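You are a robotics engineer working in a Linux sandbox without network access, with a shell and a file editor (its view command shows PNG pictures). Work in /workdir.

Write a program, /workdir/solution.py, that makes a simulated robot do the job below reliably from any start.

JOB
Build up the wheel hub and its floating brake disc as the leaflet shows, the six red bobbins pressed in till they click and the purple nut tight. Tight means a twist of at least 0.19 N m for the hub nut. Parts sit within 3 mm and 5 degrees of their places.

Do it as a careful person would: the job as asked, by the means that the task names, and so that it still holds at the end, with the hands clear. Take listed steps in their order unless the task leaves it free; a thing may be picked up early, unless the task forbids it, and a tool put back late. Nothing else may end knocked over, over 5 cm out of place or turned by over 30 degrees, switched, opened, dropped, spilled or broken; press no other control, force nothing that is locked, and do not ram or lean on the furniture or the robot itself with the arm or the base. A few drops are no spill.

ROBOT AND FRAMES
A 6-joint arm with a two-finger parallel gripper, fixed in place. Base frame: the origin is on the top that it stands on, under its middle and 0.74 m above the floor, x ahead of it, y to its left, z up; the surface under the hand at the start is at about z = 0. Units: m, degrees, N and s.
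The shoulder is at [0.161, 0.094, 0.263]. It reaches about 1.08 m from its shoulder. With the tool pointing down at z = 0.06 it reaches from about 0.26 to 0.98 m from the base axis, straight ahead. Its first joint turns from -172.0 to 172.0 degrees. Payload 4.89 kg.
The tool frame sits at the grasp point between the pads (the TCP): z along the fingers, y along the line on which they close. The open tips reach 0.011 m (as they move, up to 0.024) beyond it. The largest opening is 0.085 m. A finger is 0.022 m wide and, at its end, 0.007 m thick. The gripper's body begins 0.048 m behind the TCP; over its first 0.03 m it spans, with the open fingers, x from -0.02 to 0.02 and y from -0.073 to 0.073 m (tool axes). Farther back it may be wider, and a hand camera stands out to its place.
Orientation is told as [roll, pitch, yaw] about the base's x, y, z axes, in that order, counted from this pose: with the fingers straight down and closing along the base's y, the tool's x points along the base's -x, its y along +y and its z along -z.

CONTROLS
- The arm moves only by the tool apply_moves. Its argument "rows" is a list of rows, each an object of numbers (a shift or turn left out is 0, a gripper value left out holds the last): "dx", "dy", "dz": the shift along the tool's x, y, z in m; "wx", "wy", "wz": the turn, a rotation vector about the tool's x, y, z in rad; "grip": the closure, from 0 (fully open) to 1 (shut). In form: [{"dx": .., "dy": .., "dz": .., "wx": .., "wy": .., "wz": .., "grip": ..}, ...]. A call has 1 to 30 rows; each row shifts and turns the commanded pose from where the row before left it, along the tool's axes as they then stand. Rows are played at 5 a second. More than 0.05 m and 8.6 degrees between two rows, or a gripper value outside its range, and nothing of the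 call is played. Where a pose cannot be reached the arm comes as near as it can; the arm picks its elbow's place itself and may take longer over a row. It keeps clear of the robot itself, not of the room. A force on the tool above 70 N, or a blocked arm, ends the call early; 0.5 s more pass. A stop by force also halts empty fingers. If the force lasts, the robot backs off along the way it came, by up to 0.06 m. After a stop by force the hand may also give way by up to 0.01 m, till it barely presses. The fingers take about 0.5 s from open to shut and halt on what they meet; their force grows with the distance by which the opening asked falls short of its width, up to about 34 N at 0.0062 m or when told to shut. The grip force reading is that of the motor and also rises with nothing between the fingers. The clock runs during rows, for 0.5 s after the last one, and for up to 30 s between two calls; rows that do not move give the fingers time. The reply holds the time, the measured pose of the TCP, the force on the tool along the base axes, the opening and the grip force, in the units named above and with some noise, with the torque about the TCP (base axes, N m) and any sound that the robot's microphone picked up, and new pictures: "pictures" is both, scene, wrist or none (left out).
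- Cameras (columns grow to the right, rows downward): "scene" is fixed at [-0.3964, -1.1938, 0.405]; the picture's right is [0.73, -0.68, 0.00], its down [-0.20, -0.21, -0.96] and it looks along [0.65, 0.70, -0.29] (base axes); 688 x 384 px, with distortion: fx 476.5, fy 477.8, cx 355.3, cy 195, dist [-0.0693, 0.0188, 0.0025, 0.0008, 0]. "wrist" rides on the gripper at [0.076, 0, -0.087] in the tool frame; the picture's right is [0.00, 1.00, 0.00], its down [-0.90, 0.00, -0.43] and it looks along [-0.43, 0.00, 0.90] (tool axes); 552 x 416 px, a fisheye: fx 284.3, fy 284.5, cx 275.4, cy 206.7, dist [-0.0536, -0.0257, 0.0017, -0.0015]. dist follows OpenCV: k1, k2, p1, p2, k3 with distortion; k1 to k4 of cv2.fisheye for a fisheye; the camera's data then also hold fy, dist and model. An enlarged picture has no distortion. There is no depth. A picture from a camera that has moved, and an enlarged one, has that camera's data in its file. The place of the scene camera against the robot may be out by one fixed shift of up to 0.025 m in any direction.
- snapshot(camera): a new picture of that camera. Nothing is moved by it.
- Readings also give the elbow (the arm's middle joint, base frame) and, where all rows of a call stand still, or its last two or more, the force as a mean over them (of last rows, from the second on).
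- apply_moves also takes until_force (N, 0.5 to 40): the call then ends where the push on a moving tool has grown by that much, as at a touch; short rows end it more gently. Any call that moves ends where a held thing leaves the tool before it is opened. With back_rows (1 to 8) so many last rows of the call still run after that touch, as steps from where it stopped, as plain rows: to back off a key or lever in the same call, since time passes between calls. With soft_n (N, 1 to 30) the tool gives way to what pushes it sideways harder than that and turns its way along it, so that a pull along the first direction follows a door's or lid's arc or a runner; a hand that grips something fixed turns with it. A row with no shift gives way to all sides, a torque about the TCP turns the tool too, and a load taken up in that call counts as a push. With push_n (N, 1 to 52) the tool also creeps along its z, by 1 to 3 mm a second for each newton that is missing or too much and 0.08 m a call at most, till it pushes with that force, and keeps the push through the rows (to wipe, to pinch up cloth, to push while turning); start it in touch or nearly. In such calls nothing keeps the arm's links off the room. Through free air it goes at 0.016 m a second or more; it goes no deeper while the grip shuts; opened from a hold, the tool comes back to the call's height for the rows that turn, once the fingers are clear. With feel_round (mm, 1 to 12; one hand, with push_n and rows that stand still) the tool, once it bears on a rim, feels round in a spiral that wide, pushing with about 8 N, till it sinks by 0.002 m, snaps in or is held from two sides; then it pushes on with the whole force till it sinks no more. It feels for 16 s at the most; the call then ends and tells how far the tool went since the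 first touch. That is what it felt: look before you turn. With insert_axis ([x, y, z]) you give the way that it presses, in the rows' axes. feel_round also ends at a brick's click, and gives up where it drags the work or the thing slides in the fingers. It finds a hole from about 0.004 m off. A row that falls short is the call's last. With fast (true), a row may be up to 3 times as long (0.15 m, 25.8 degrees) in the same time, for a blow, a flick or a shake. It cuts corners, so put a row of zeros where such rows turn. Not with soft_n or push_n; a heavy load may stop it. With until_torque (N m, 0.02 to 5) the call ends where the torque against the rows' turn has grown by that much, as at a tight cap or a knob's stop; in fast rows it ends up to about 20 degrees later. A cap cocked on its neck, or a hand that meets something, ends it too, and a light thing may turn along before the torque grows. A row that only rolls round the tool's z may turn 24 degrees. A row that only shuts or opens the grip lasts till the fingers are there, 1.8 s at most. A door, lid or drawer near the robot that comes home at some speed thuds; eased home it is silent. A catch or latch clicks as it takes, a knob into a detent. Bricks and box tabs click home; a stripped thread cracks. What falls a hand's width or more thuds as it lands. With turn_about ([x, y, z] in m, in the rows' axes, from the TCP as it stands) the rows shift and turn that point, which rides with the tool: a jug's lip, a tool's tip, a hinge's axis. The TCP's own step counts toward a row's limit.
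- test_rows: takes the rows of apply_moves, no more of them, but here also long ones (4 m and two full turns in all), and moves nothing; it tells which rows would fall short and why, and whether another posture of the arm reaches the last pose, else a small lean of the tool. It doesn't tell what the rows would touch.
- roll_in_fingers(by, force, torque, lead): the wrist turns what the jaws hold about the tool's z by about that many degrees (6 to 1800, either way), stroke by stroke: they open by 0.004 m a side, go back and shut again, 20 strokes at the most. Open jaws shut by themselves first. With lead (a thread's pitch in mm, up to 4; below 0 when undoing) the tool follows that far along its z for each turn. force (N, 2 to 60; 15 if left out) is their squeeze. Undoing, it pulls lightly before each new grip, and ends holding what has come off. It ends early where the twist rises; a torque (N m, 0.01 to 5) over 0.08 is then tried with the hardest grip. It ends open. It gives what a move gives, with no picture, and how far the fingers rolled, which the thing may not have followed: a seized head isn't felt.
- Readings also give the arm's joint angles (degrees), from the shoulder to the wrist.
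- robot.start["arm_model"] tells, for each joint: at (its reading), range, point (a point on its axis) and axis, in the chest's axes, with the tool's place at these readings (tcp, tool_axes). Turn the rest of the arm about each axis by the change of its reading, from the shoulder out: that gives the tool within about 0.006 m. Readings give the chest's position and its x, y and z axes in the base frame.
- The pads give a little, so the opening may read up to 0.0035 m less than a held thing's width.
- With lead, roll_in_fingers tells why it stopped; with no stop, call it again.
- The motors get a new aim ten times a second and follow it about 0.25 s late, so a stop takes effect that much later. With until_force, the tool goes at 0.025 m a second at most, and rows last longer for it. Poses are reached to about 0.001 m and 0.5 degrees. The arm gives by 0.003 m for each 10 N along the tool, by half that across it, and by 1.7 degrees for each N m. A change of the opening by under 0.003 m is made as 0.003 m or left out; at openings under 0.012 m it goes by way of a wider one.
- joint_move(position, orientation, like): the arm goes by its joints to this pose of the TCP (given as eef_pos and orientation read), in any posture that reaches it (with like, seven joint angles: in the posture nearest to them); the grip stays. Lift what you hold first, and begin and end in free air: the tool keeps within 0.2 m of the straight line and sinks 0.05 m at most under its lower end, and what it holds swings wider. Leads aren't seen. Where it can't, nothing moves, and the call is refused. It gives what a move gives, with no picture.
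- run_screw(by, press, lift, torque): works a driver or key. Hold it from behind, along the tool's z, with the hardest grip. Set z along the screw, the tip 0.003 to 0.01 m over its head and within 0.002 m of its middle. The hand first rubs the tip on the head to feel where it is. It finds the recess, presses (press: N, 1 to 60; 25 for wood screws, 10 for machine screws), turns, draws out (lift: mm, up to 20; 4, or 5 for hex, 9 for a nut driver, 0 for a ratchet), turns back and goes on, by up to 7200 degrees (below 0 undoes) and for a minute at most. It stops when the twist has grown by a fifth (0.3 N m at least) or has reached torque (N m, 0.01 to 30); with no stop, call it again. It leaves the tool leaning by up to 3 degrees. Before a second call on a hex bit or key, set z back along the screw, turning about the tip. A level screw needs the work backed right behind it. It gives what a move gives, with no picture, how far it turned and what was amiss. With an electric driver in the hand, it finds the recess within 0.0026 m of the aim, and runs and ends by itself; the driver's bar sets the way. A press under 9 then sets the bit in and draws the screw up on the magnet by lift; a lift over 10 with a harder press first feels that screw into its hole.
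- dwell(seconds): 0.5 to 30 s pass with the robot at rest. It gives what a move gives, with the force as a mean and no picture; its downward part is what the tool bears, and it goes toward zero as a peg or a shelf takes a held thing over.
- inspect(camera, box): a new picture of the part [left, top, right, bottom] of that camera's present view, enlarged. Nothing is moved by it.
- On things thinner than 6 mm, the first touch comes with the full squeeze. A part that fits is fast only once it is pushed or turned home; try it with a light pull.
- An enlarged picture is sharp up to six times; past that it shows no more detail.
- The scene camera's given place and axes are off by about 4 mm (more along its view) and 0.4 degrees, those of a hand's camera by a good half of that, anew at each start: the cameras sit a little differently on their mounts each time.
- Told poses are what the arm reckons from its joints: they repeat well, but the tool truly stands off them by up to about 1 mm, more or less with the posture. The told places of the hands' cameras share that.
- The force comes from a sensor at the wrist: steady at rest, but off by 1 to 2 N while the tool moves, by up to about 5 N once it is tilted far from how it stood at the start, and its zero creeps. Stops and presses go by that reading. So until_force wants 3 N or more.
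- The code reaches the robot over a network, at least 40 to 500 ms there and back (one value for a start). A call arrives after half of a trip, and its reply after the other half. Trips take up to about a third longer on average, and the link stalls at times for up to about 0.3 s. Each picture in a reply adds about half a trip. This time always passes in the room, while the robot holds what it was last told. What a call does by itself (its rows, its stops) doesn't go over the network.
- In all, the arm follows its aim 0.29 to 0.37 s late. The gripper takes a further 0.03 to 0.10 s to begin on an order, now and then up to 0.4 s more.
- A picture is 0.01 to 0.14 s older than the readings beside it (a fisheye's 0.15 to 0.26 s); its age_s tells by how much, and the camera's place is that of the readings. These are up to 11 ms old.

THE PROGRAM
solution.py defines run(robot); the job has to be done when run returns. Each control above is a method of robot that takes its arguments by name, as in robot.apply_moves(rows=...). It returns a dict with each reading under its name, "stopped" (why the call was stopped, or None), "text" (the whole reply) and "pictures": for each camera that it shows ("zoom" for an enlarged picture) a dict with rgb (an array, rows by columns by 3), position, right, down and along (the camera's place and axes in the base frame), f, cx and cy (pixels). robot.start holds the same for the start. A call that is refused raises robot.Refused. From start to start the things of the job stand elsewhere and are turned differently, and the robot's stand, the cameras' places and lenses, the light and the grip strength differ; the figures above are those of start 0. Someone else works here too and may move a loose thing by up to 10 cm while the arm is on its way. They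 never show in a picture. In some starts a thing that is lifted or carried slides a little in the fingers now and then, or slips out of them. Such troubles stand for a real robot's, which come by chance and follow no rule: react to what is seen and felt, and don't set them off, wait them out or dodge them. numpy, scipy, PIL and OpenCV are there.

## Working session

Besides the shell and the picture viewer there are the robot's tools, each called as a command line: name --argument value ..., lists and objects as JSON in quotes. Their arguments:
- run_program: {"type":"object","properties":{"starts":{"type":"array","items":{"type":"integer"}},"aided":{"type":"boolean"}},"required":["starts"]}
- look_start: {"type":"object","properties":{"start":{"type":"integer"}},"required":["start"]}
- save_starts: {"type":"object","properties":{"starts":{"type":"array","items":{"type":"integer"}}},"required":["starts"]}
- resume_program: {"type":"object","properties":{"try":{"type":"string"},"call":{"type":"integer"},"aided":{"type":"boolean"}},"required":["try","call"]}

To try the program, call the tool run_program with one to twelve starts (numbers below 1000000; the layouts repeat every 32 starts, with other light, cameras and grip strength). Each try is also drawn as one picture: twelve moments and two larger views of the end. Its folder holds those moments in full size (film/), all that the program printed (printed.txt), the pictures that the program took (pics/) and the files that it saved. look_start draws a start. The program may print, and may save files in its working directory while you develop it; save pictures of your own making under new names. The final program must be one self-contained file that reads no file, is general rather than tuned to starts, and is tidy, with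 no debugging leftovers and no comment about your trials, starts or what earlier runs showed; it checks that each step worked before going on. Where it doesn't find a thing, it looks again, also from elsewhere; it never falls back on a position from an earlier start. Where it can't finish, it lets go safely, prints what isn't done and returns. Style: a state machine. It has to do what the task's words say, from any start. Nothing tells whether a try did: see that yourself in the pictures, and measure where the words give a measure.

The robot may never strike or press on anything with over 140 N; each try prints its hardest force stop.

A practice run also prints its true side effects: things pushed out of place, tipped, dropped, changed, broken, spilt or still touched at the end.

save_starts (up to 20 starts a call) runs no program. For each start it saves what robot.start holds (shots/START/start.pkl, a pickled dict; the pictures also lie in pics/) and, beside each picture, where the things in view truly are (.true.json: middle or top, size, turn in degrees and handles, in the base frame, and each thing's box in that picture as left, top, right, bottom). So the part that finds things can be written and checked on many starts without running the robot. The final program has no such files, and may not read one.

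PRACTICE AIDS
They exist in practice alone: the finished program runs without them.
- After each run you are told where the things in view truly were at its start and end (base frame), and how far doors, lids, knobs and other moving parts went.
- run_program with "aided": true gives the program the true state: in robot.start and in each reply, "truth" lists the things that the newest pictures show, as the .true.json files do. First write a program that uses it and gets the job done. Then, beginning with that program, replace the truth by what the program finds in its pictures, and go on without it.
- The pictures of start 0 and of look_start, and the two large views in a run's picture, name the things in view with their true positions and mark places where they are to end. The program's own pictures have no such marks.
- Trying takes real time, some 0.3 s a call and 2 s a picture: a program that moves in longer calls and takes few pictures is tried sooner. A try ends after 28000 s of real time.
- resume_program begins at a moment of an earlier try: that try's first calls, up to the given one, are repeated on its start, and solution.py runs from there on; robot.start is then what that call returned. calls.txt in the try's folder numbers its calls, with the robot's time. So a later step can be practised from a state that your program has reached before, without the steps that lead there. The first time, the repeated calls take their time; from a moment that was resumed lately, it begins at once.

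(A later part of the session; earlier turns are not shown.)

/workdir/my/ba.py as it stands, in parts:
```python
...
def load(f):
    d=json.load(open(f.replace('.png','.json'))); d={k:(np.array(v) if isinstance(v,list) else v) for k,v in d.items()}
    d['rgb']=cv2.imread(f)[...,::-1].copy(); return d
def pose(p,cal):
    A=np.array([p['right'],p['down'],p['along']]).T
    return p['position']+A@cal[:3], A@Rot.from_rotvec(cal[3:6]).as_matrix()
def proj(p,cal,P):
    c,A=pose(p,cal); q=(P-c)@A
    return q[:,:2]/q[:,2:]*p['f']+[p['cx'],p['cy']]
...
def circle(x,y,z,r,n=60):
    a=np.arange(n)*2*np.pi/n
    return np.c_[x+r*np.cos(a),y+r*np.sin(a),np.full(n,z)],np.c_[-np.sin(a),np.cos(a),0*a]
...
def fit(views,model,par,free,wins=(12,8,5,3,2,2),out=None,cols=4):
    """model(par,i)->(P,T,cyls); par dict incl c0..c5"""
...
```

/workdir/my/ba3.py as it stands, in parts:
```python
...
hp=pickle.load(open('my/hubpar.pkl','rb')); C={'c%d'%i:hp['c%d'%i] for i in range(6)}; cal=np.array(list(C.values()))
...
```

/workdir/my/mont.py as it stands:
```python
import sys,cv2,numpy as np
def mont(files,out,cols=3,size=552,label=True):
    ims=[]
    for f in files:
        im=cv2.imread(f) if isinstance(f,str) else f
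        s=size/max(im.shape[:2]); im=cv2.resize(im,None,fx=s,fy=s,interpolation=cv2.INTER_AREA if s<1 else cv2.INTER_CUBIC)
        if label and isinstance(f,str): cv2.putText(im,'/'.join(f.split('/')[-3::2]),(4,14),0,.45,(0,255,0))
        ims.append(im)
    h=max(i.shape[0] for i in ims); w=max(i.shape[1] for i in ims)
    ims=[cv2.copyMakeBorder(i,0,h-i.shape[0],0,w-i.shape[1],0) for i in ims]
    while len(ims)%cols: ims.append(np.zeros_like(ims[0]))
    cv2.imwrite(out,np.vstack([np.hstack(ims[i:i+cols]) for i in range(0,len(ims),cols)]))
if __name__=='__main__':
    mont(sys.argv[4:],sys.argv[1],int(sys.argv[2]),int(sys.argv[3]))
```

run_program --starts '[0,1,2,3,4,5,6,7,8,9,10,11]' --aided true

```text
start 0: the program ran to its end; ended at 8 s after 3 calls; force stops 0; side effects: none; picture: runs/014_start0/film.png
truly, at the start (base frame, m): disc carrier middle [0.257, -0.612, 0.01], turned -72.0 degrees; floating brake disc middle [0.248, -0.293, 0.024], turned -73.0 degrees; toothed ring middle [-0.027, -0.582, 0.005], turned 69.0 degrees; wheel bearing middle [0.388, -0.808, 0.005], turned 41.0 degrees; bearing spacer middle [0.188, -0.911, 0.008], turned 169.0 degrees; wheel bearing middle [0.024, -0.714, 0.005], turned -151.0 degrees; disc bobbin middle [0.128, -0.507, 0.01], turned 147.0 degrees; disc bobbin middle [0.146, -0.589, 0.01], turned 12.0 degrees; disc bobbin middle [0.329, -0.478, 0.01], turned 77.0 degrees; disc bobbin middle [0.12, -0.64, 0.01], turned -86.0 degrees; disc bobbin middle [0.031, -0.23, 0.01], turned -100.0 degrees; disc bobbin middle [0.024, -0.412, 0.01], turned -24.0 degrees; hub nut middle [0.127, -0.805, 0.006], turned -169.0 degrees; leaflet middle [0.489, -0.46, 0.133], turned -90.0 degrees;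 disc rest middle [0.248, -0.293, 0.011], turned -81.0 degrees
truly, at the end (base frame, m): disc carrier middle [0.257, -0.612, 0.01], turned -72.0 degrees; floating brake disc middle [0.248, -0.293, 0.024], turned -73.0 degrees; toothed ring middle [-0.027, -0.582, 0.005], turned 69.0 degrees; wheel bearing middle [0.388, -0.808, 0.005], turned 41.0 degrees; bearing spacer middle [0.188, -0.911, 0.008], turned 169.0 degrees; wheel bearing middle [0.024, -0.714, 0.005], turned -151.0 degrees; disc bobbin middle [0.128, -0.507, 0.01], turned 147.0 degrees; disc bobbin middle [0.146, -0.589, 0.01], turned 12.0 degrees; disc bobbin middle [0.329, -0.478, 0.01], turned 77.0 degrees; disc bobbin middle [0.12, -0.64, 0.01], turned -86.0 degrees; disc bobbin middle [0.031, -0.23, 0.01], turned -100.0 degrees; disc bobbin middle [0.024, -0.412, 0.01], turned -24.0 degrees; hub nut middle [0.127, -0.805, 0.006], turned -169.0 degrees; leaflet middle [0.489, -0.46, 0.133], turned -90.0 degrees

start 1: the program ran to its end; ended at 9 s after 3 calls; force stops 0; side effects: none; picture: runs/014_start1/film.png
truly, at the start (base frame, m): disc carrier middle [0.668, -0.133, 0.01], turned 29.0 degrees; floating brake disc middle [0.341, 0.106, 0.024], turned -45.0 degrees; toothed ring middle [0.708, -0.281, 0.005], turned 121.0 degrees; wheel bearing middle [0.879, -0.328, 0.005], turned -91.0 degrees; bearing spacer middle [0.893, -0.17, 0.008], turned -133.0 degrees; wheel bearing middle [0.781, -0.364, 0.005], turned -22.0 degrees; disc bobbin middle [0.422, -0.013, 0.01], turned -75.0 degrees; disc bobbin middle [0.533, -0.204, 0.01], turned -11.0 degrees; disc bobbin middle [0.456, -0.056, 0.018], turned -131.0 degrees; disc bobbin middle [0.572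, -0.246, 0.01], turned 88.0 degrees; disc bobbin middle [0.501, -0.317, 0.01], turned 38.0 degrees; disc bobbin middle [0.762, -0.249, 0.01], turned -125.0 degrees; hub nut middle [0.665, -0.374, 0.006], turned -137.0 degrees; bobbin board middle [0.417, -0.163, 0.009], turned -45.0 degrees; disc rest middle [0.341, 0.106, 0.011], turned -53.0 degrees
truly, at the end (base frame, m): disc carrier middle [0.668, -0.133, 0.01], turned 29.0 degrees; floating brake disc middle [0.341, 0.106, 0.024], turned -45.0 degrees; toothed ring middle [0.708, -0.281, 0.005], turned 121.0 degrees; wheel bearing middle [0.879, -0.328, 0.005], turned -91.0 degrees; bearing spacer middle [0.893, -0.17, 0.008], turned -133.0 degrees; wheel bearing middle [0.781, -0.364, 0.005], turned -22.0 degrees; disc bobbin middle [0.422, -0.013, 0.01], turned -75.0 degrees; disc bobbin middle [0.533, -0.204, 0.01], turned -11.0 degrees; disc bobbin middle [0.456, -0.056, 0.018], turned -131.0 degrees; disc bobbin middle [0.572, -0.246, 0.01], turned 88.0 degrees; disc bobbin middle [0.501, -0.317, 0.01], turned 38.0 degrees; disc bobbin middle [0.762, -0.249, 0.01], turned -125.0 degrees; hub nut middle [0.665, -0.374, 0.006], turned -137.0 degrees; leaflet middle [0.706, 0.126, 0.133], turned -45.0 degrees

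start 2: the program ran to its end; ended at 8 s after 3 calls; force stops 0; side effects: none; picture: runs/014_start2/film.png
truly, at the start (base frame, m): disc carrier middle [0.391, -0.734, 0.01], turned -77.0 degrees; floating brake disc middle [0.299, -0.143, 0.024], turned -76.0 degrees; toothed ring middle [0.302, -0.579, 0.005], turned -84.0 degrees; wheel bearing middle [0.12, -0.81, 0.005], turned 172.0 degrees; bearing spacer middle [0.321, -0.924, 0.008], turned 150.0 degrees; wheel bearing middle [0.228, -0.857, 0.005], turned -76.0 degrees; disc bobbin middle [0.444, -0.483, 0.01], turned -130.0 degrees; disc bobbin middle [0.107, -0.39, 0.01], turned 96.0 degrees; disc bobbin middle [0.102, -0.718, 0.01], turned 76.0 degrees; disc bobbin middle [0.115, -0.594, 0.01], turned 21.0 degrees; disc bobbin middle [0.148, -0.702, 0.01], turned 89.0 degrees; disc bobbin middle [0.322, -0.344, 0.01], turned -25.0 degrees; hub nut middle [0.529, -0.77, 0.006], turned 45.0 degrees; bobbin board middle [0.18, -0.46, 0.009], turned -90.0 degrees
truly, at the end (base frame, m): disc carrier middle [0.391, -0.734, 0.01], turned -77.0 degrees; floating brake disc middle [0.299, -0.143, 0.024], turned -76.0 degrees; toothed ring middle [0.302, -0.579, 0.005], turned -84.0 degrees; wheel bearing middle [0.12, -0.81, 0.005], turned 172.0 degrees; bearing spacer middle [0.321, -0.924, 0.008], turned 150.0 degrees; wheel bearing middle [0.228, -0.857, 0.005], turned -76.0 degrees; disc bobbin middle [0.444, -0.483, 0.01], turned -130.0 degrees; disc bobbin middle [0.107, -0.39, 0.01], turned 96.0 degrees; disc bobbin middle [0.102, -0.718, 0.01], turned 76.0 degrees; disc bobbin middle [0.115, -0.594, 0.01], turned 21.0 degrees; disc bobbin middle [0.148, -0.702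, 0.01], turned 89.0 degrees; disc bobbin middle [0.322, -0.344, 0.01], turned -25.0 degrees; hub nut middle [0.529, -0.77, 0.006], turned 45.0 degrees; leaflet middle [0.589, -0.46, 0.133], turned -90.0 degrees; bobbin board middle [0.18, -0.46, 0.009], turned -90.0 degrees

start 3: the program ran to its end; ended at 8 s after 3 calls; force stops 0; side effects: none; picture: runs/014_start3/film.png
truly, at the start (base frame, m): disc carrier middle [0.64, -0.17, 0.01], turned -25.0 degrees; floating brake disc middle [0.302, 0.087, 0.024], turned -44.0 degrees; toothed ring middle [0.666, -0.415, 0.005], turned 175.0 degrees; wheel bearing middle [0.393, -0.376, 0.005], turned 12.0 degrees; bearing spacer middle [0.743, -0.27, 0.008], turned 55.0 degrees; wheel bearing middle [0.782, -0.448, 0.005], turned 69.0 degrees; disc bobbin middle [0.261, -0.21, 0.01], turned -92.0 degrees; disc bobbin middle [0.432, -0.004, 0.01], turned -42.0 degrees; disc bobbin middle [0.527, -0.042, 0.018], turned -13.0 degrees; disc bobbin middle [0.525, -0.371, 0.01], turned -147.0 degrees; disc bobbin middle [0.627, -0.326, 0.01], turned -104.0 degrees; disc bobbin middle [0.516, -0.233, 0.01], turned 99.0 degrees; hub nut middle [0.948, -0.238, 0.006], turned 142.0 degrees; bobbin board middle [0.382, -0.198, 0.009], turned -45.0 degrees
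truly, at the end (base frame, m): disc carrier middle [0.64, -0.17, 0.01], turned -25.0 degrees; floating brake disc middle [0.302, 0.087, 0.024], turned -44.0 degrees; toothed ring middle [0.666, -0.415, 0.005], turned 175.0 degrees; wheel bearing middle [0.393, -0.376, 0.005], turned 12.0 degrees; bearing spacer middle [0.743, -0.27, 0.008], turned 55.0 degrees; wheel bearing middle [0.782, -0.448, 0.005], turned 69.0 degrees; disc bobbin middle [0.261, -0.21, 0.01], turned -92.0 degrees; disc bobbin middle [0.432, -0.004, 0.01], turned -42.0 degrees; disc bobbin middle [0.527, -0.042, 0.018], turned -13.0 degrees; disc bobbin middle [0.525, -0.371, 0.01], turned -147.0 degrees; disc bobbin middle [0.627, -0.326, 0.01], turned -104.0 degrees; disc bobbin middle [0.516, -0.233, 0.01], turned 99.0 degrees; hub nut middle [0.948, -0.238, 0.006], turned 142.0 degrees; leaflet middle [0.671, 0.091, 0.133], turned -45.0 degrees

start 4: the program ran to its end; ended at 8 s after 3 calls; force stops 0; side effects: none; picture: runs/014_start4/film.png
truly, at the start (base frame, m): disc carrier middle [0.343, -0.665, 0.01], turned -74.0 degrees; floating brake disc middle [0.271, -0.149, 0.024], turned -87.0 degrees; toothed ring middle [0.04, -0.56, 0.005], turned 127.0 degrees; wheel bearing middle [0.142, -0.713, 0.005], turned -79.0 degrees; bearing spacer middle [0.108, -0.842, 0.008], turned 8.0 degrees; wheel bearing middle [0.406, -0.865, 0.005], turned 179.0 degrees; disc bobbin middle [0.22, -0.35, 0.01], turned 55.0 degrees; disc bobbin middle [0.188, -0.58, 0.01], turned 120.0 degrees; disc bobbin middle [0.069, -0.422, 0.01], turned -101.0 degrees; disc bobbin middle [0.088, -0.752, 0.009], turned 34.0 degrees; disc bobbin middle [0.408, -0.435,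 0.01], turned -31.0 degrees; disc bobbin middle [0.047, -0.379, 0.01], turned 107.0 degrees; hub nut middle [0.268, -0.914, 0.006], turned -58.0 degrees; bobbin board middle [0.13, -0.46, 0.009], turned -90.0 degrees; disc rest middle [0.271, -0.149, 0.011], turned -95.0 degrees
truly, at the end (base frame, m): disc carrier middle [0.343, -0.665, 0.01], turned -74.0 degrees; floating brake disc middle [0.271, -0.149, 0.024], turned -87.0 degrees; toothed ring middle [0.04, -0.56, 0.005], turned 127.0 degrees; wheel bearing middle [0.142, -0.713, 0.005], turned -79.0 degrees; bearing spacer middle [0.108, -0.842, 0.008], turned 8.0 degrees; wheel bearing middle [0.406, -0.865, 0.005], turned 179.0 degrees; disc bobbin middle [0.22, -0.35, 0.01], turned 55.0 degrees; disc bobbin middle [0.188, -0.58, 0.01], turned 120.0 degrees; disc bobbin middle [0.069, -0.422, 0.01], turned -101.0 degrees; disc bobbin middle [0.088, -0.752, 0.009], turned 34.0 degrees; disc bobbin middle [0.408, -0.435, 0.01], turned -31.0 degrees; disc bobbin middle [0.047, -0.379, 0.01], turned 107.0 degrees; hub nut middle [0.268, -0.914, 0.006], turned -58.0 degrees; leaflet middle [0.539, -0.46, 0.133], turned -90.0 degrees

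start 5: the program ran to its end; ended at 8 s after 3 calls; force stops 0; side effects: none; picture: runs/014_start5/film.png
truly, at the start (base frame, m): disc carrier middle [0.651, -0.208, 0.01], turned -54.0 degrees; floating brake disc middle [0.322, 0.153, 0.024], turned -62.0 degrees; toothed ring middle [0.544, -0.443, 0.005], turned 32.0 degrees; wheel bearing middle [0.672, -0.466, 0.005], turned -175.0 degrees; bearing spacer middle [0.6, -0.339, 0.008], turned 96.0 degrees; wheel bearing middle [0.861, -0.191, 0.005], turned -12.0 degrees; disc bobbin middle [0.361, -0.18, 0.01], turned 5.0 degrees; disc bobbin middle [0.379, -0.042, 0.01], turned 63.0 degrees; disc bobbin middle [0.602, 0.04, 0.01], turned -25.0 degrees; disc bobbin middle [0.466, -0.033, 0.018], turned 103.0 degrees; disc bobbin middle [0.504, -0.346, 0.01], turned -165.0 degrees; disc bobbin middle [0.622, -0.016, 0.01], turned -92.0 degrees; hub nut middle [0.882, -0.372, 0.006], turned 33.0 degrees
truly, at the end (base frame, m): disc carrier middle [0.651, -0.208, 0.01], turned -54.0 degrees; floating brake disc middle [0.322, 0.153, 0.024], turned -62.0 degrees; toothed ring middle [0.544, -0.443, 0.005], turned 32.0 degrees; wheel bearing middle [0.672, -0.466, 0.005], turned -175.0 degrees; bearing spacer middle [0.6, -0.339, 0.008], turned 96.0 degrees; wheel bearing middle [0.861, -0.191, 0.005], turned -12.0 degrees; disc bobbin middle [0.361, -0.18, 0.01], turned 5.0 degrees; disc bobbin middle [0.379, -0.042, 0.01], turned 63.0 degrees; disc bobbin middle [0.602, 0.04, 0.01], turned -25.0 degrees; disc bobbin middle [0.466, -0.033, 0.018], turned 103.0 degrees; disc bobbin middle [0.504, -0.346, 0.01], turned -165.0 degrees; disc bobbin middle [0.622, -0.016, 0.01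], turned -92.0 degrees; hub nut middle [0.882, -0.372, 0.006], turned 33.0 degrees; leaflet middle [0.706, 0.126, 0.133], turned -45.0 degrees

start 6: the program ran to its end; ended at 8 s after 3 calls; force stops 0; side effects: none; picture: runs/014_start6/film.png
truly, at the start (base frame, m): disc carrier middle [0.445, -0.587, 0.01], turned -78.0 degrees; floating brake disc middle [0.289, -0.078, 0.024], turned -107.0 degrees; toothed ring middle [0.063, -0.48, 0.005], turned 97.0 degrees; wheel bearing middle [0.302, -0.702, 0.005], turned -5.0 degrees; bearing spacer middle [0.131, -0.72, 0.008], turned -171.0 degrees; wheel bearing middle [0.485, -0.729, 0.005], turned 147.0 degrees; disc bobbin middle [0.335, -0.24, 0.008], turned 156.0 degrees; disc bobbin middle [0.399, -0.335, 0.018], turned 94.0 degrees; disc bobbin middle [0.264, -0.485, 0.01], turned 169.0 degrees; disc bobbin middle [0.258, -0.542, 0.01], turned 115.0 degrees; disc bobbin middle [0.141, -0.563, 0.01], turned 81.0 degrees; disc bobbin middle [0.294, -0.41, 0.018], turned 24.0 degrees; hub nut middle [0.061, -0.611, 0.006], turned 43.0 degrees
truly, at the end (base frame, m): disc carrier middle [0.445, -0.587, 0.01], turned -78.0 degrees; floating brake disc middle [0.289, -0.078, 0.024], turned -107.0 degrees; toothed ring middle [0.063, -0.48, 0.005], turned 97.0 degrees; wheel bearing middle [0.302, -0.702, 0.005], turned -5.0 degrees; bearing spacer middle [0.131, -0.72, 0.008], turned -171.0 degrees; wheel bearing middle [0.485, -0.729, 0.005], turned 147.0 degrees; disc bobbin middle [0.335, -0.24, 0.008], turned 156.0 degrees; disc bobbin middle [0.399, -0.335, 0.018], turned 94.0 degrees; disc bobbin middle [0.264, -0.485, 0.01], turned 169.0 degrees; disc bobbin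 middle [0.258, -0.542, 0.01], turned 115.0 degrees; disc bobbin middle [0.141, -0.563, 0.01], turned 81.0 degrees; disc bobbin middle [0.294, -0.41, 0.018], turned 24.0 degrees; hub nut middle [0.061, -0.611, 0.006], turned 43.0 degrees; leaflet middle [0.56, -0.265, 0.133], turned -87.0 degrees

start 7: the program ran to its end; ended at 8 s after 3 calls; force stops 0; side effects: none; picture: runs/014_start7/film.png
truly, at the start (base frame, m): disc carrier middle [0.395, -0.599, 0.01], turned -96.0 degrees; floating brake disc middle [0.293, -0.123, 0.024], turned -106.0 degrees; toothed ring middle [0.021, -0.482, 0.005], turned -105.0 degrees; wheel bearing middle [0.443, -0.347, 0.005], turned -71.0 degrees; bearing spacer middle [0.112, -0.747, 0.008], turned 20.0 degrees; wheel bearing middle [0.263, -0.729, 0.005], turned 79.0 degrees; disc bobbin middle [0.29, -0.304, 0.01], turned -106.0 degrees; disc bobbin middle [0.245, -0.521, 0.01], turned -99.0 degrees; disc bobbin middle [0.194, -0.738, 0.01], turned -47.0 degrees; disc bobbin middle [0.266, -0.706, 0.02], turned 39.0 degrees; disc bobbin middle [0.276, -0.563, 0.01], turned -166.0 degrees; disc bobbin middle [0.126, -0.319, 0.01], turned 116.0 degrees; hub nut middle [0.397, -0.768, 0.006], turned -33.0 degrees; bobbin board middle [0.18, -0.41, 0.009], turned -90.0 degrees
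truly, at the end (base frame, m): disc carrier middle [0.395, -0.599, 0.01], turned -96.0 degrees; floating brake disc middle [0.293, -0.123, 0.024], turned -106.0 degrees; toothed ring middle [0.021, -0.482, 0.005], turned -105.0 degrees; wheel bearing middle [0.443, -0.347, 0.005], turned -71.0 degrees; bearing spacer middle [0.112, -0.747, 0.008], turned 20.0 degrees; wheel bearing middle [0.263, -0.729, 0.005], turned 79.0 degrees; disc bobbin middle [0.29, -0.304, 0.01], turned -106.0 degrees; disc bobbin middle [0.245, -0.521, 0.01], turned -99.0 degrees; disc bobbin middle [0.194, -0.738, 0.01], turned -47.0 degrees; disc bobbin middle [0.266, -0.706, 0.02], turned 39.0 degrees; disc bobbin middle [0.276, -0.563, 0.01], turned -166.0 degrees; disc bobbin middle [0.126, -0.319, 0.01], turned 116.0 degrees; hub nut middle [0.397, -0.768, 0.006], turned -33.0 degrees; leaflet middle [0.589, -0.41, 0.133], turned -90.0 degrees

start 8: the program ran to its end; ended at 8 s after 3 calls; force stops 0; side effects: none; picture: runs/014_start8/film.png
truly, at the start (base frame, m): disc carrier middle [0.401, -0.596, 0.01], turned 80.0 degrees; floating brake disc middle [0.235, -0.037, 0.024], turned -91.0 degrees; toothed ring middle [0.264, -0.767, 0.005], turned 120.0 degrees; wheel bearing middle [0.35, -0.435, 0.005], turned 42.0 degrees; bearing spacer middle [0.218, -0.546, 0.008], turned -46.0 degrees; wheel bearing middle [0.374, -0.794, 0.005], turned 36.0 degrees; disc bobbin middle [0.274, -0.376, 0.018], turned 154.0 degrees; disc bobbin middle [0.129, -0.225, 0.01], turned 149.0 degrees; disc bobbin middle [0.282, -0.175, 0.01], turned 118.0 degrees; disc bobbin middle [0.281, -0.425, 0.01], turned 89.0 degrees; disc bobbin middle [0.122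, -0.374, 0.01], turned 146.0 degrees; disc bobbin middle [0.109, -0.576, 0.01], turned 59.0 degrees; hub nut middle [0.57, -0.698, 0.006], turned -161.0 degrees; bobbin board middle [0.18, -0.31, 0.009], turned -90.0 degrees; leaflet middle [0.589, -0.31, 0.133], turned -90.0 degrees
truly, at the end (base frame, m): disc carrier middle [0.401, -0.596, 0.01], turned 80.0 degrees; floating brake disc middle [0.235, -0.037, 0.024], turned -91.0 degrees; toothed ring middle [0.264, -0.767, 0.005], turned 120.0 degrees; wheel bearing middle [0.35, -0.435, 0.005], turned 42.0 degrees; bearing spacer middle [0.218, -0.546, 0.008], turned -46.0 degrees; wheel bearing middle [0.374, -0.794, 0.005], turned 36.0 degrees; disc bobbin middle [0.274, -0.376, 0.018], turned 154.0 degrees; disc bobbin middle [0.129, -0.225, 0.01], turned 149.0 degrees; disc bobbin middle [0.282, -0.175, 0.01], turned 118.0 degrees; disc bobbin middle [0.281, -0.425, 0.01], turned 89.0 degrees; disc bobbin middle [0.122, -0.374, 0.01], turned 146.0 degrees; disc bobbin middle [0.109, -0.576, 0.01], turned 59.0 degrees; hub nut middle [0.57, -0.698, 0.006], turned -161.0 degrees; leaflet middle [0.589, -0.31, 0.133], turned -90.0 degrees

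start 9: the program ran to its end; ended at 9 s after 3 calls; force stops 0; side effects: none; picture: runs/014_start9/film.png
truly, at the start (base frame, m): disc carrier middle [0.68, -0.204, 0.01], turned -96.0 degrees; floating brake disc middle [0.334, 0.109, 0.024], turned -64.0 degrees; toothed ring middle [0.442, -0.033, 0.005], turned -33.0 degrees; wheel bearing middle [0.475, -0.394, 0.005], turned 144.0 degrees; bearing spacer middle [0.729, -0.383, 0.008], turned 159.0 degrees; wheel bearing middle [0.636, -0.477, 0.005], turned -68.0 degrees; disc bobbin middle [0.357, -0.297, 0.01], turned 2.0 degrees; disc bobbin middle [0.482, -0.392, 0.008], turned -27.0 degrees; disc bobbin middle [0.379, -0.226, 0.01], turned 87.0 degrees; disc bobbin middle [0.306, -0.279, 0.01], turned -101.0 degrees; disc bobbin middle [0.556, -0.023, 0.018], turned 120.0 degrees; disc bobbin middle [0.647, -0.015, 0.01], turned -101.0 degrees; hub nut middle [1.008, -0.222, 0.006], turned -108.0 degrees; bobbin board middle [0.453, -0.198, 0.009], turned -45.0 degrees
truly, at the end (base frame, m): disc carrier middle [0.68, -0.204, 0.01], turned -96.0 degrees; floating brake disc middle [0.334, 0.109, 0.024], turned -64.0 degrees; toothed ring middle [0.442, -0.033, 0.005], turned -33.0 degrees; wheel bearing middle [0.475, -0.394, 0.005], turned 144.0 degrees; bearing spacer middle [0.729, -0.383, 0.008], turned 159.0 degrees; wheel bearing middle [0.636, -0.477, 0.005], turned -68.0 degrees; disc bobbin middle [0.357, -0.297, 0.01], turned 2.0 degrees; disc bobbin middle [0.482, -0.392, 0.008], turned -27.0 degrees; disc bobbin middle [0.379, -0.226, 0.01], turned 87.0 degrees; disc bobbin middle [0.306, -0.279, 0.01], turned -101.0 degrees; disc bobbin middle [0.556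, -0.023, 0.018], turned 120.0 degrees; disc bobbin middle [0.647, -0.015, 0.01], turned -101.0 degrees; hub nut middle [1.008, -0.222, 0.006], turned -108.0 degrees; leaflet middle [0.777, 0.049, 0.133], turned -45.0 degrees; bobbin board middle [0.453, -0.198, 0.009], turned -45.0 degrees

start 10: the program ran to its end; ended at 8 s after 3 calls; force stops 0; side effects: none; picture: runs/014_start10/film.png
truly, at the start (base frame, m): disc carrier middle [0.668, -0.182, 0.01], turned 118.0 degrees; floating brake disc middle [0.32, 0.049, 0.024], turned -50.0 degrees; toothed ring middle [0.626, -0.352, 0.005], turned -157.0 degrees; wheel bearing middle [0.511, -0.463, 0.005], turned 102.0 degrees; bearing spacer middle [0.85, -0.18, 0.008], turned -140.0 degrees; wheel bearing middle [0.795, -0.352, 0.005], turned 40.0 degrees; disc bobbin middle [0.315, -0.218, 0.01], turned 106.0 degrees; disc bobbin middle [0.364, -0.352, 0.01], turned 158.0 degrees; disc bobbin middle [0.726, -0.308, 0.01], turned -27.0 degrees; disc bobbin middle [0.563, -0.261, 0.01], turned 87.0 degrees; disc bobbin middle [0.488, -0.38, 0.01], turned -157.0 degrees; disc bobbin middle [0.61, -0.475, 0.01], turned 38.0 degrees; hub nut middle [0.953, -0.358, 0.006], turned 169.0 degrees; bobbin board middle [0.417, -0.233, 0.009], turned -45.0 degrees; leaflet middle [0.706, 0.055, 0.133], turned -45.0 degrees; disc rest middle [0.32, 0.049, 0.011], turned -58.0 degrees
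truly, at the end (base frame, m): disc carrier middle [0.668, -0.182, 0.01], turned 118.0 degrees; floating brake disc middle [0.32, 0.049, 0.024], turned -50.0 degrees; toothed ring middle [0.626, -0.352, 0.005], turned -157.0 degrees; wheel bearing middle [0.511, -0.463, 0.005], turned 102.0 degrees; bearing spacer middle [0.85, -0.18, 0.008], turned -140.0 degrees; wheel bearing middle [0.795, -0.352, 0.005], turned 40.0 degrees; disc bobbin middle [0.315, -0.218, 0.01], turned 106.0 degrees; disc bobbin middle [0.364, -0.352, 0.01], turned 158.0 degrees; disc bobbin middle [0.726, -0.308, 0.01], turned -27.0 degrees; disc bobbin middle [0.563, -0.261, 0.01], turned 87.0 degrees; disc bobbin middle [0.488, -0.38, 0.01], turned -157.0 degrees; disc bobbin middle [0.61, -0.475, 0.01], turned 38.0 degrees; hub nut middle [0.953, -0.358, 0.006], turned 169.0 degrees; leaflet middle [0.706, 0.055, 0.133], turned -45.0 degrees

start 11: the program ran to its end; ended at 10 s after 3 calls; force stops 0; side effects: none; picture: runs/014_start11/film.png
truly, at the start (base frame, m): disc carrier middle [0.093, 0.627, 0.01], turned 102.0 degrees; floating brake disc middle [0.102, 0.25, 0.024], turned 90.0 degrees; toothed ring middle [0.238, 0.725, 0.005], turned 8.0 degrees; wheel bearing middle [0.115, 0.824, 0.005], turned 66.0 degrees; bearing spacer middle [-0.042, 0.897, 0.008], turned 171.0 degrees; wheel bearing middle [0.351, 0.786, 0.005], turned -149.0 degrees; disc bobbin middle [0.277, 0.254, 0.01], turned 51.0 degrees; disc bobbin middle [0.219, 0.581, 0.01], turned -113.0 degrees; disc bobbin middle [0.33, 0.599, 0.01], turned 168.0 degrees; disc bobbin middle [0.174, 0.424, 0.018], turned -97.0 degrees; disc bobbin middle [0.068, 0.507, 0.018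], turned 152.0 degrees; disc bobbin middle [0.151, 0.745, 0.01], turned 130.0 degrees; hub nut middle [0.019, 0.792, 0.006], turned 68.0 degrees; leaflet middle [-0.139, 0.46, 0.133], turned 90.0 degrees
truly, at the end (base frame, m): disc carrier middle [0.093, 0.627, 0.01], turned 102.0 degrees; floating brake disc middle [0.102, 0.25, 0.024], turned 90.0 degrees; toothed ring middle [0.238, 0.725, 0.005], turned 8.0 degrees; wheel bearing middle [0.115, 0.824, 0.005], turned 66.0 degrees; bearing spacer middle [-0.042, 0.897, 0.008], turned 171.0 degrees; wheel bearing middle [0.351, 0.786, 0.005], turned -149.0 degrees; disc bobbin middle [0.277, 0.254, 0.01], turned 51.0 degrees; disc bobbin middle [0.219, 0.581, 0.01], turned -113.0 degrees; disc bobbin middle [0.33, 0.599, 0.01], turned 168.0 degrees; disc bobbin middle [0.174, 0.424, 0.018], turned -97.0 degrees; disc bobbin middle [0.068, 0.507, 0.018], turned 152.0 degrees; disc bobbin middle [0.151, 0.745, 0.01], turned 130.0 degrees; hub nut middle [0.019, 0.792, 0.006], turned 68.0 degrees
```

```bash
cd /workdir; ls -d --full-time runs/* | tail -12
```

```text
drwxr-xr-x 4 agent agent 4096 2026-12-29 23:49:37.410018883 +0000 runs/014_start0
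drwxr-xr-x 4 agent agent 4096 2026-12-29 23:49:23.146018281 +0000 runs/014_start1
drwxr-xr-x 4 agent agent 4096 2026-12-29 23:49:02.630017416 +0000 runs/014_start10
drwxr-xr-x 4 agent agent 4096 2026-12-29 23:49:23.670018303 +0000 runs/014_start11
drwxr-xr-x 4 agent agent 4096 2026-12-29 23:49:37.558018889 +0000 runs/014_start2
drwxr-xr-x 4 agent agent 4096 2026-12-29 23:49:02.978017430 +0000 runs/014_start3
drwxr-xr-x 4 agent agent 4096 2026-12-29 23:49:03.282017443 +0000 runs/014_start4
drwxr-xr-x 4 agent agent 4096 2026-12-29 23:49:00.550017328 +0000 runs/014_start5
drwxr-xr-x 4 agent agent 4096 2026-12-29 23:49:37.650018893 +0000 runs/014_start6
drwxr-xr-x 4 agent agent 4096 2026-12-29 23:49:20.022018149 +0000 runs/014_start7
drwxr-xr-x 4 agent agent 4096 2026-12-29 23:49:35.614018807 +0000 runs/014_start8
drwxr-xr-x 4 agent agent 4096 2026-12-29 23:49:21.186018198 +0000 runs/014_start9
```

```bash
cd /workdir; python3 - <<'EOF'
import sys,pickle,json; sys.path.insert(0,'my')
from mont import mont
ims=[]
for i in (0,6,9,8):
    d=pickle.load(open(f'runs/014_start{i}/survey.pkl','rb'))
    for r in d: ims.append(r['pictures']['wrist']['rgb'][...,::-1].copy())
mont(ims,'my/a.png',3,552)
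print(d[0]['truth'][:1] if isinstance(d[0]['truth'],list) else d[0]['truth'].keys())
EOF
```

```text
[{'name': 'disc carrier', 'centre': [0.401, -0.596, 0.01], 'size': [0.145, 0.13, 0.019], 'yaw': 80.0, 'tilt': 0, 'foot_top_z': [0.0, 0.019]}]
```

View /workdir/my/a.png

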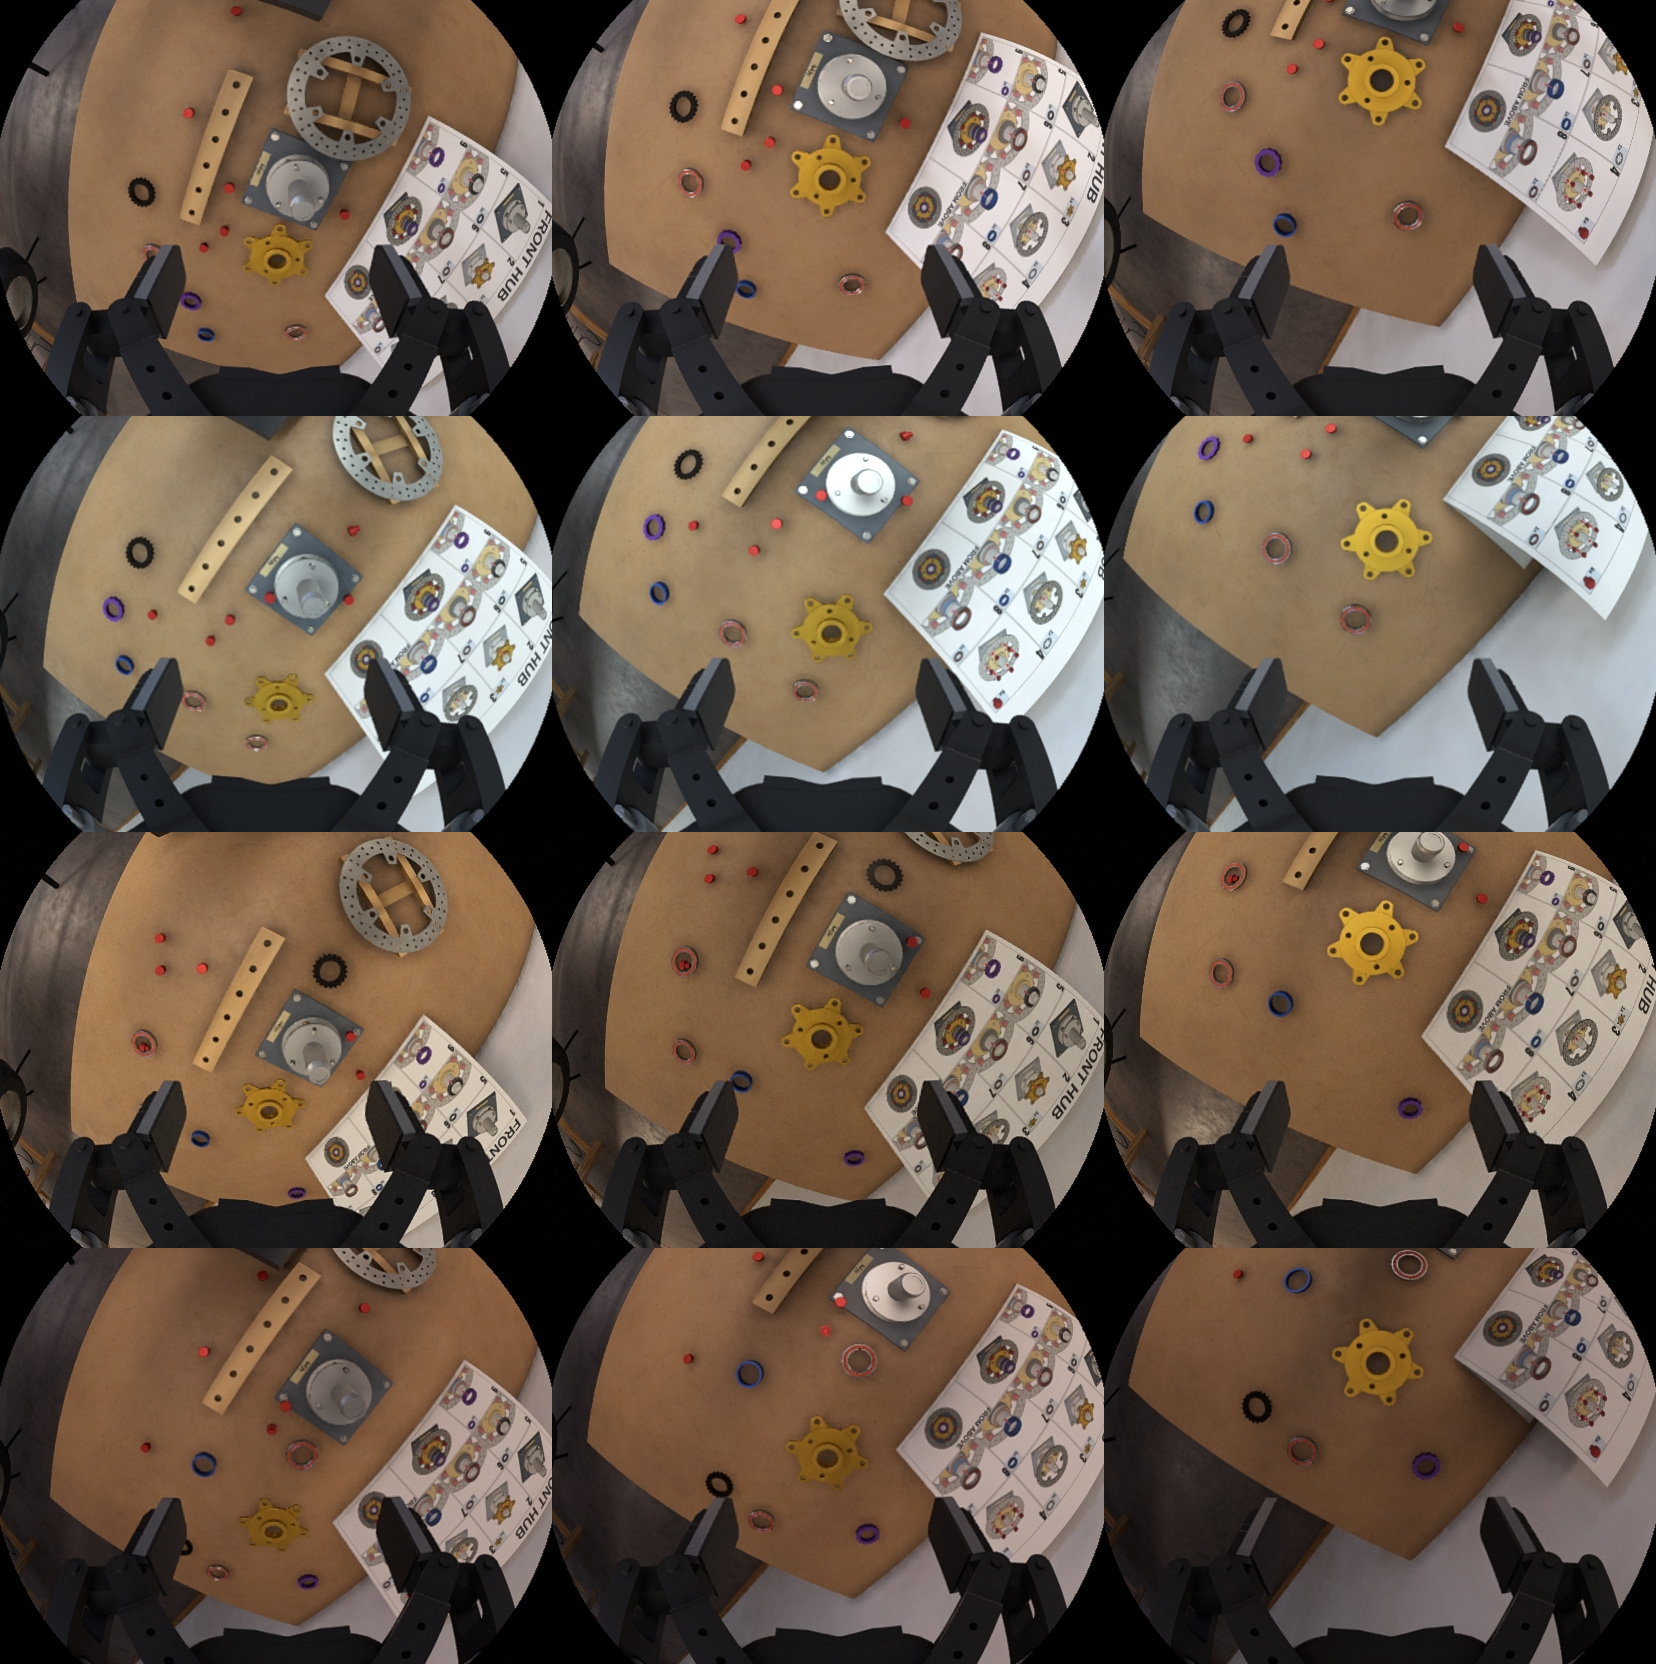

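```bash
mkdir -p /workdir/my/src; cd /workdir; cat > my/src/a_geometry.py <<'EOF'
"""Builds up a front wheel hub with a floating brake disc, in the order that its leaflet gives.

The program is a state machine (class Assembly). It rests on three layers: finding things in
pictures, planning round what has been found, and guarded motion. Units are m, N and degrees.
"""
import itertools
from dataclasses import dataclass, field
from functools import cached_property, lru_cache

import cv2
import numpy as np
from scipy.optimize import least_squares
from scipy.spatial.transform import Rotation

# ---------------------------------------------------------------------------------------------
# Poses
# ---------------------------------------------------------------------------------------------

MM = 0.001
X, Y, Z = np.eye(3)
FINGERS_DOWN = np.diag([-1.0, 1.0, -1.0])


def unit(v):
    return v / np.maximum(np.linalg.norm(v, axis=-1, keepdims=True), 1e-12)


def turn(axis, degrees):
    return cv2.Rodrigues(np.asarray(axis, float) * np.radians(degrees))[0]


def heading(v):
    return np.degrees(np.arctan2(v[1], v[0]))


def bearing_to(degrees):
    """The level unit vector with this heading."""
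    return np.array([np.cos(np.radians(degrees)), np.sin(np.radians(degrees)), 0.0])


def wrap(degrees, period=360.0):
    return (degrees + period / 2) % period - period / 2


def angle_between(a, b):
    return np.degrees(np.arccos(np.clip(unit(a) @ unit(b), -1, 1)))


def swing(a, b):
    """The shortest rotation that takes direction a to direction b."""
    axis = np.cross(a, b)
    return turn(unit(axis) if np.linalg.norm(axis) > 1e-9 else X, angle_between(a, b))


def level_distance(a, b):
    return float(np.hypot(a[0] - b[0], a[1] - b[1]))


def tool_axes(yaw, lean=0.0):
    """Fingers down, turned by yaw and leaning about their closing line (camera up if lean > 0)."""
    return turn(Z, yaw) @ turn(Y, lean) @ FINGERS_DOWN


class Pose:
    """A place p and axes R. a @ b chains two poses; pose(points) carries points out of the frame."""

    def __init__(self, p=(0, 0, 0), R=np.eye(3)):
        self.p, self.R = np.array(p, float), R

    def __matmul__(self, other):
        return Pose(self(other.p), self.R @ other.R)

    def __call__(self, points):
        return np.asarray(points) @ self.R.T + self.p

    def inverse(self):
        return Pose(-self.p @ self.R, self.R.T)

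    def shifted(self, step):
        return Pose(self.p + step, self.R)

    def spun(self, degrees):
        return Pose(self.p, self.R @ turn(Z, degrees))

    def rotation_to(self, other):
        return Rotation.from_matrix(self.R.T @ other.R).as_rotvec()

    def angle_to(self, other):
        return np.degrees(np.linalg.norm(self.rotation_to(other)))

    def distance_to(self, other):
        return float(np.linalg.norm(other.p - self.p))

    def toward(self, other, share):
        return Pose(self.p + share * (other.p - self.p), self.R @ cv2.Rodrigues(share * self.rotation_to(other))[0])

    @property
    def axis(self):
        return self.R[:, 2]

    @property
    def tilt(self):
        return angle_between(self.axis, Z)

    @property
    def yaw(self):
        return heading(self.R[:, 1]) - 90


def flat_pose(p, yaw=0.0):
    return Pose(p, turn(Z, yaw))


EOF
cat > my/t.py <<'EOF'
import sys,pickle,json; sys.path.insert(0,'my')
from ba import *
from ba3 import top
EOF
sed -n 1,14p my/ba3.py
cat > my/t.py <<'EOF'
import sys,pickle,json; sys.path.insert(0,'my')
from ba import *
from mont import mont
d=pickle.load(open('runs/007_start0/cal0.pkl','rb')); hp=pickle.load(open('my/hubpar.pkl','rb')); cal=np.array([hp['c%d'%i] for i in range(6)])
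print([(i,t) for i,(t,z,r) in enumerate(d)])
def top(p,c,z,w,n=800):
    u,v=np.meshgrid(np.linspace(-w,w,n),np.linspace(w,-w,n)); P=np.c_[c[0]+u.ravel(),c[1]+v.ravel(),np.full(u.size,z)]
    uv=proj(p,cal,P).reshape(n,n,2).astype(np.float32); im=cv2.remap(p['rgb'][...,::-1].copy(),uv[...,0],uv[...,1],cv2.INTER_CUBIC)
    return (255*(im/255)**.55).astype(np.uint8)
def polar(p,c,z,r0,r1,n=1440):
    a,r=np.meshgrid(np.radians(np.arange(n)*360/n),np.linspace(r1,r0,int((r1-r0)*1e4)+1)); P=np.c_[(c[0]+r*np.cos(a)).ravel(),(c[1]+r*np.sin(a)).ravel(),np.full(a.size,z)]
    uv=proj(p,cal,P).reshape(*a.shape,2).astype(np.float32); im=cv2.remap(p['rgb'][...,::-1].copy(),uv[...,0],uv[...,1],cv2.INTER_CUBIC)
    im=(255*(im/255)**.55).astype(np.uint8); im[::10,::8]=(0,255,0); return im
ims=[]
for i,c,z,rb,r0,r1 in ((7,(-.027,-.582),.009,.0178,.016,.031),(11,(.127,-.805),.012,.01655,.015,.027),(9,(.024,-.714),.01,.0178,.016,.029),(13,(.188,-.911),.015,.0178,.016,.024)):
    V=[d[i][1],d[i+1][1]]
    def model(q,k):
        P,T=circle(q['x'],q['y'],z,q['r']); return P,T,[]
    par=fit(V,model,dict(x=c[0]-.0005,y=c[1]-.0003,r=rb,**{'c%d'%k:cal[k] for k in range(6)}),['x','y','r'],wins=(12,8,5,3,2))
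    ims.append(polar(V[0],(par['x'],par['y']),z,r0,r1))
cv2.imwrite('my/a.png',np.vstack(ims))
EOF
python3 my/t.py
```

```text
import sys; sys.path.insert(0,'my')
from ba import *
from mont import mont
hp=pickle.load(open('my/hubpar.pkl','rb')); C={'c%d'%i:hp['c%d'%i] for i in range(6)}; cal=np.array(list(C.values()))
d=pickle.load(open('runs/007_start0/cal0.pkl','rb'))
L=lambda i:load(f'runs/005_start0/pics/{i:03d}_zoom.png')
G=lambda tag:[z for t,z,r in d if t==tag]
def top(p,c,w,z,s):
    u,v=np.meshgrid(np.arange(-w,w,1/s),np.arange(w,-w,-1/s))
    P=np.c_[c[0]+u.ravel(),c[1]+v.ravel(),np.full(u.size,z)]
    uv=proj(p,cal,P).reshape(*u.shape,2).astype(np.float32)
    im=cv2.remap(p['rgb'][...,::-1].copy(),uv[...,0],uv[...,1],cv2.INTER_CUBIC)
    for k in range(-int(w*1000),int(w*1000)+1):
        x=int((w+k/1000)*s); y=int(w*s); cv2.line(im,(x,y),(x,y+(12 if k%5==0 else 5)),(0,255,0))
[(0, 'disc'), (1, 'disc'), (2, 'disc'), (3, 'carrier'), (4, 'carrier'), (5, 'carrier'), (6, 'carrier'), (7, 'ring'), (8, 'ring'), (9, 'bearing'), (10, 'bearing'), (11, 'nut'), (12, 'nut'), (13, 'spacer'), (14, 'spacer'), (15, 'bobbin'), (16, 'bobbin')]
median res px 0.424 94
{'x': np.float64(-27.42), 'y': np.float64(-582.2), 'r': np.float64(17.78)}
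median res px 0.2 92
{'x': np.float64(126.27), 'y': np.float64(-804.89), 'r': np.float64(16.55)}
median res px 0.13 79
{'x': np.float64(22.81), 'y': np.float64(-714.18), 'r': np.float64(17.69)}
median res px 0.137 78
{'x': np.float64(187.31), 'y': np.float64(-911.17), 'r': np.float64(17.68)}
```

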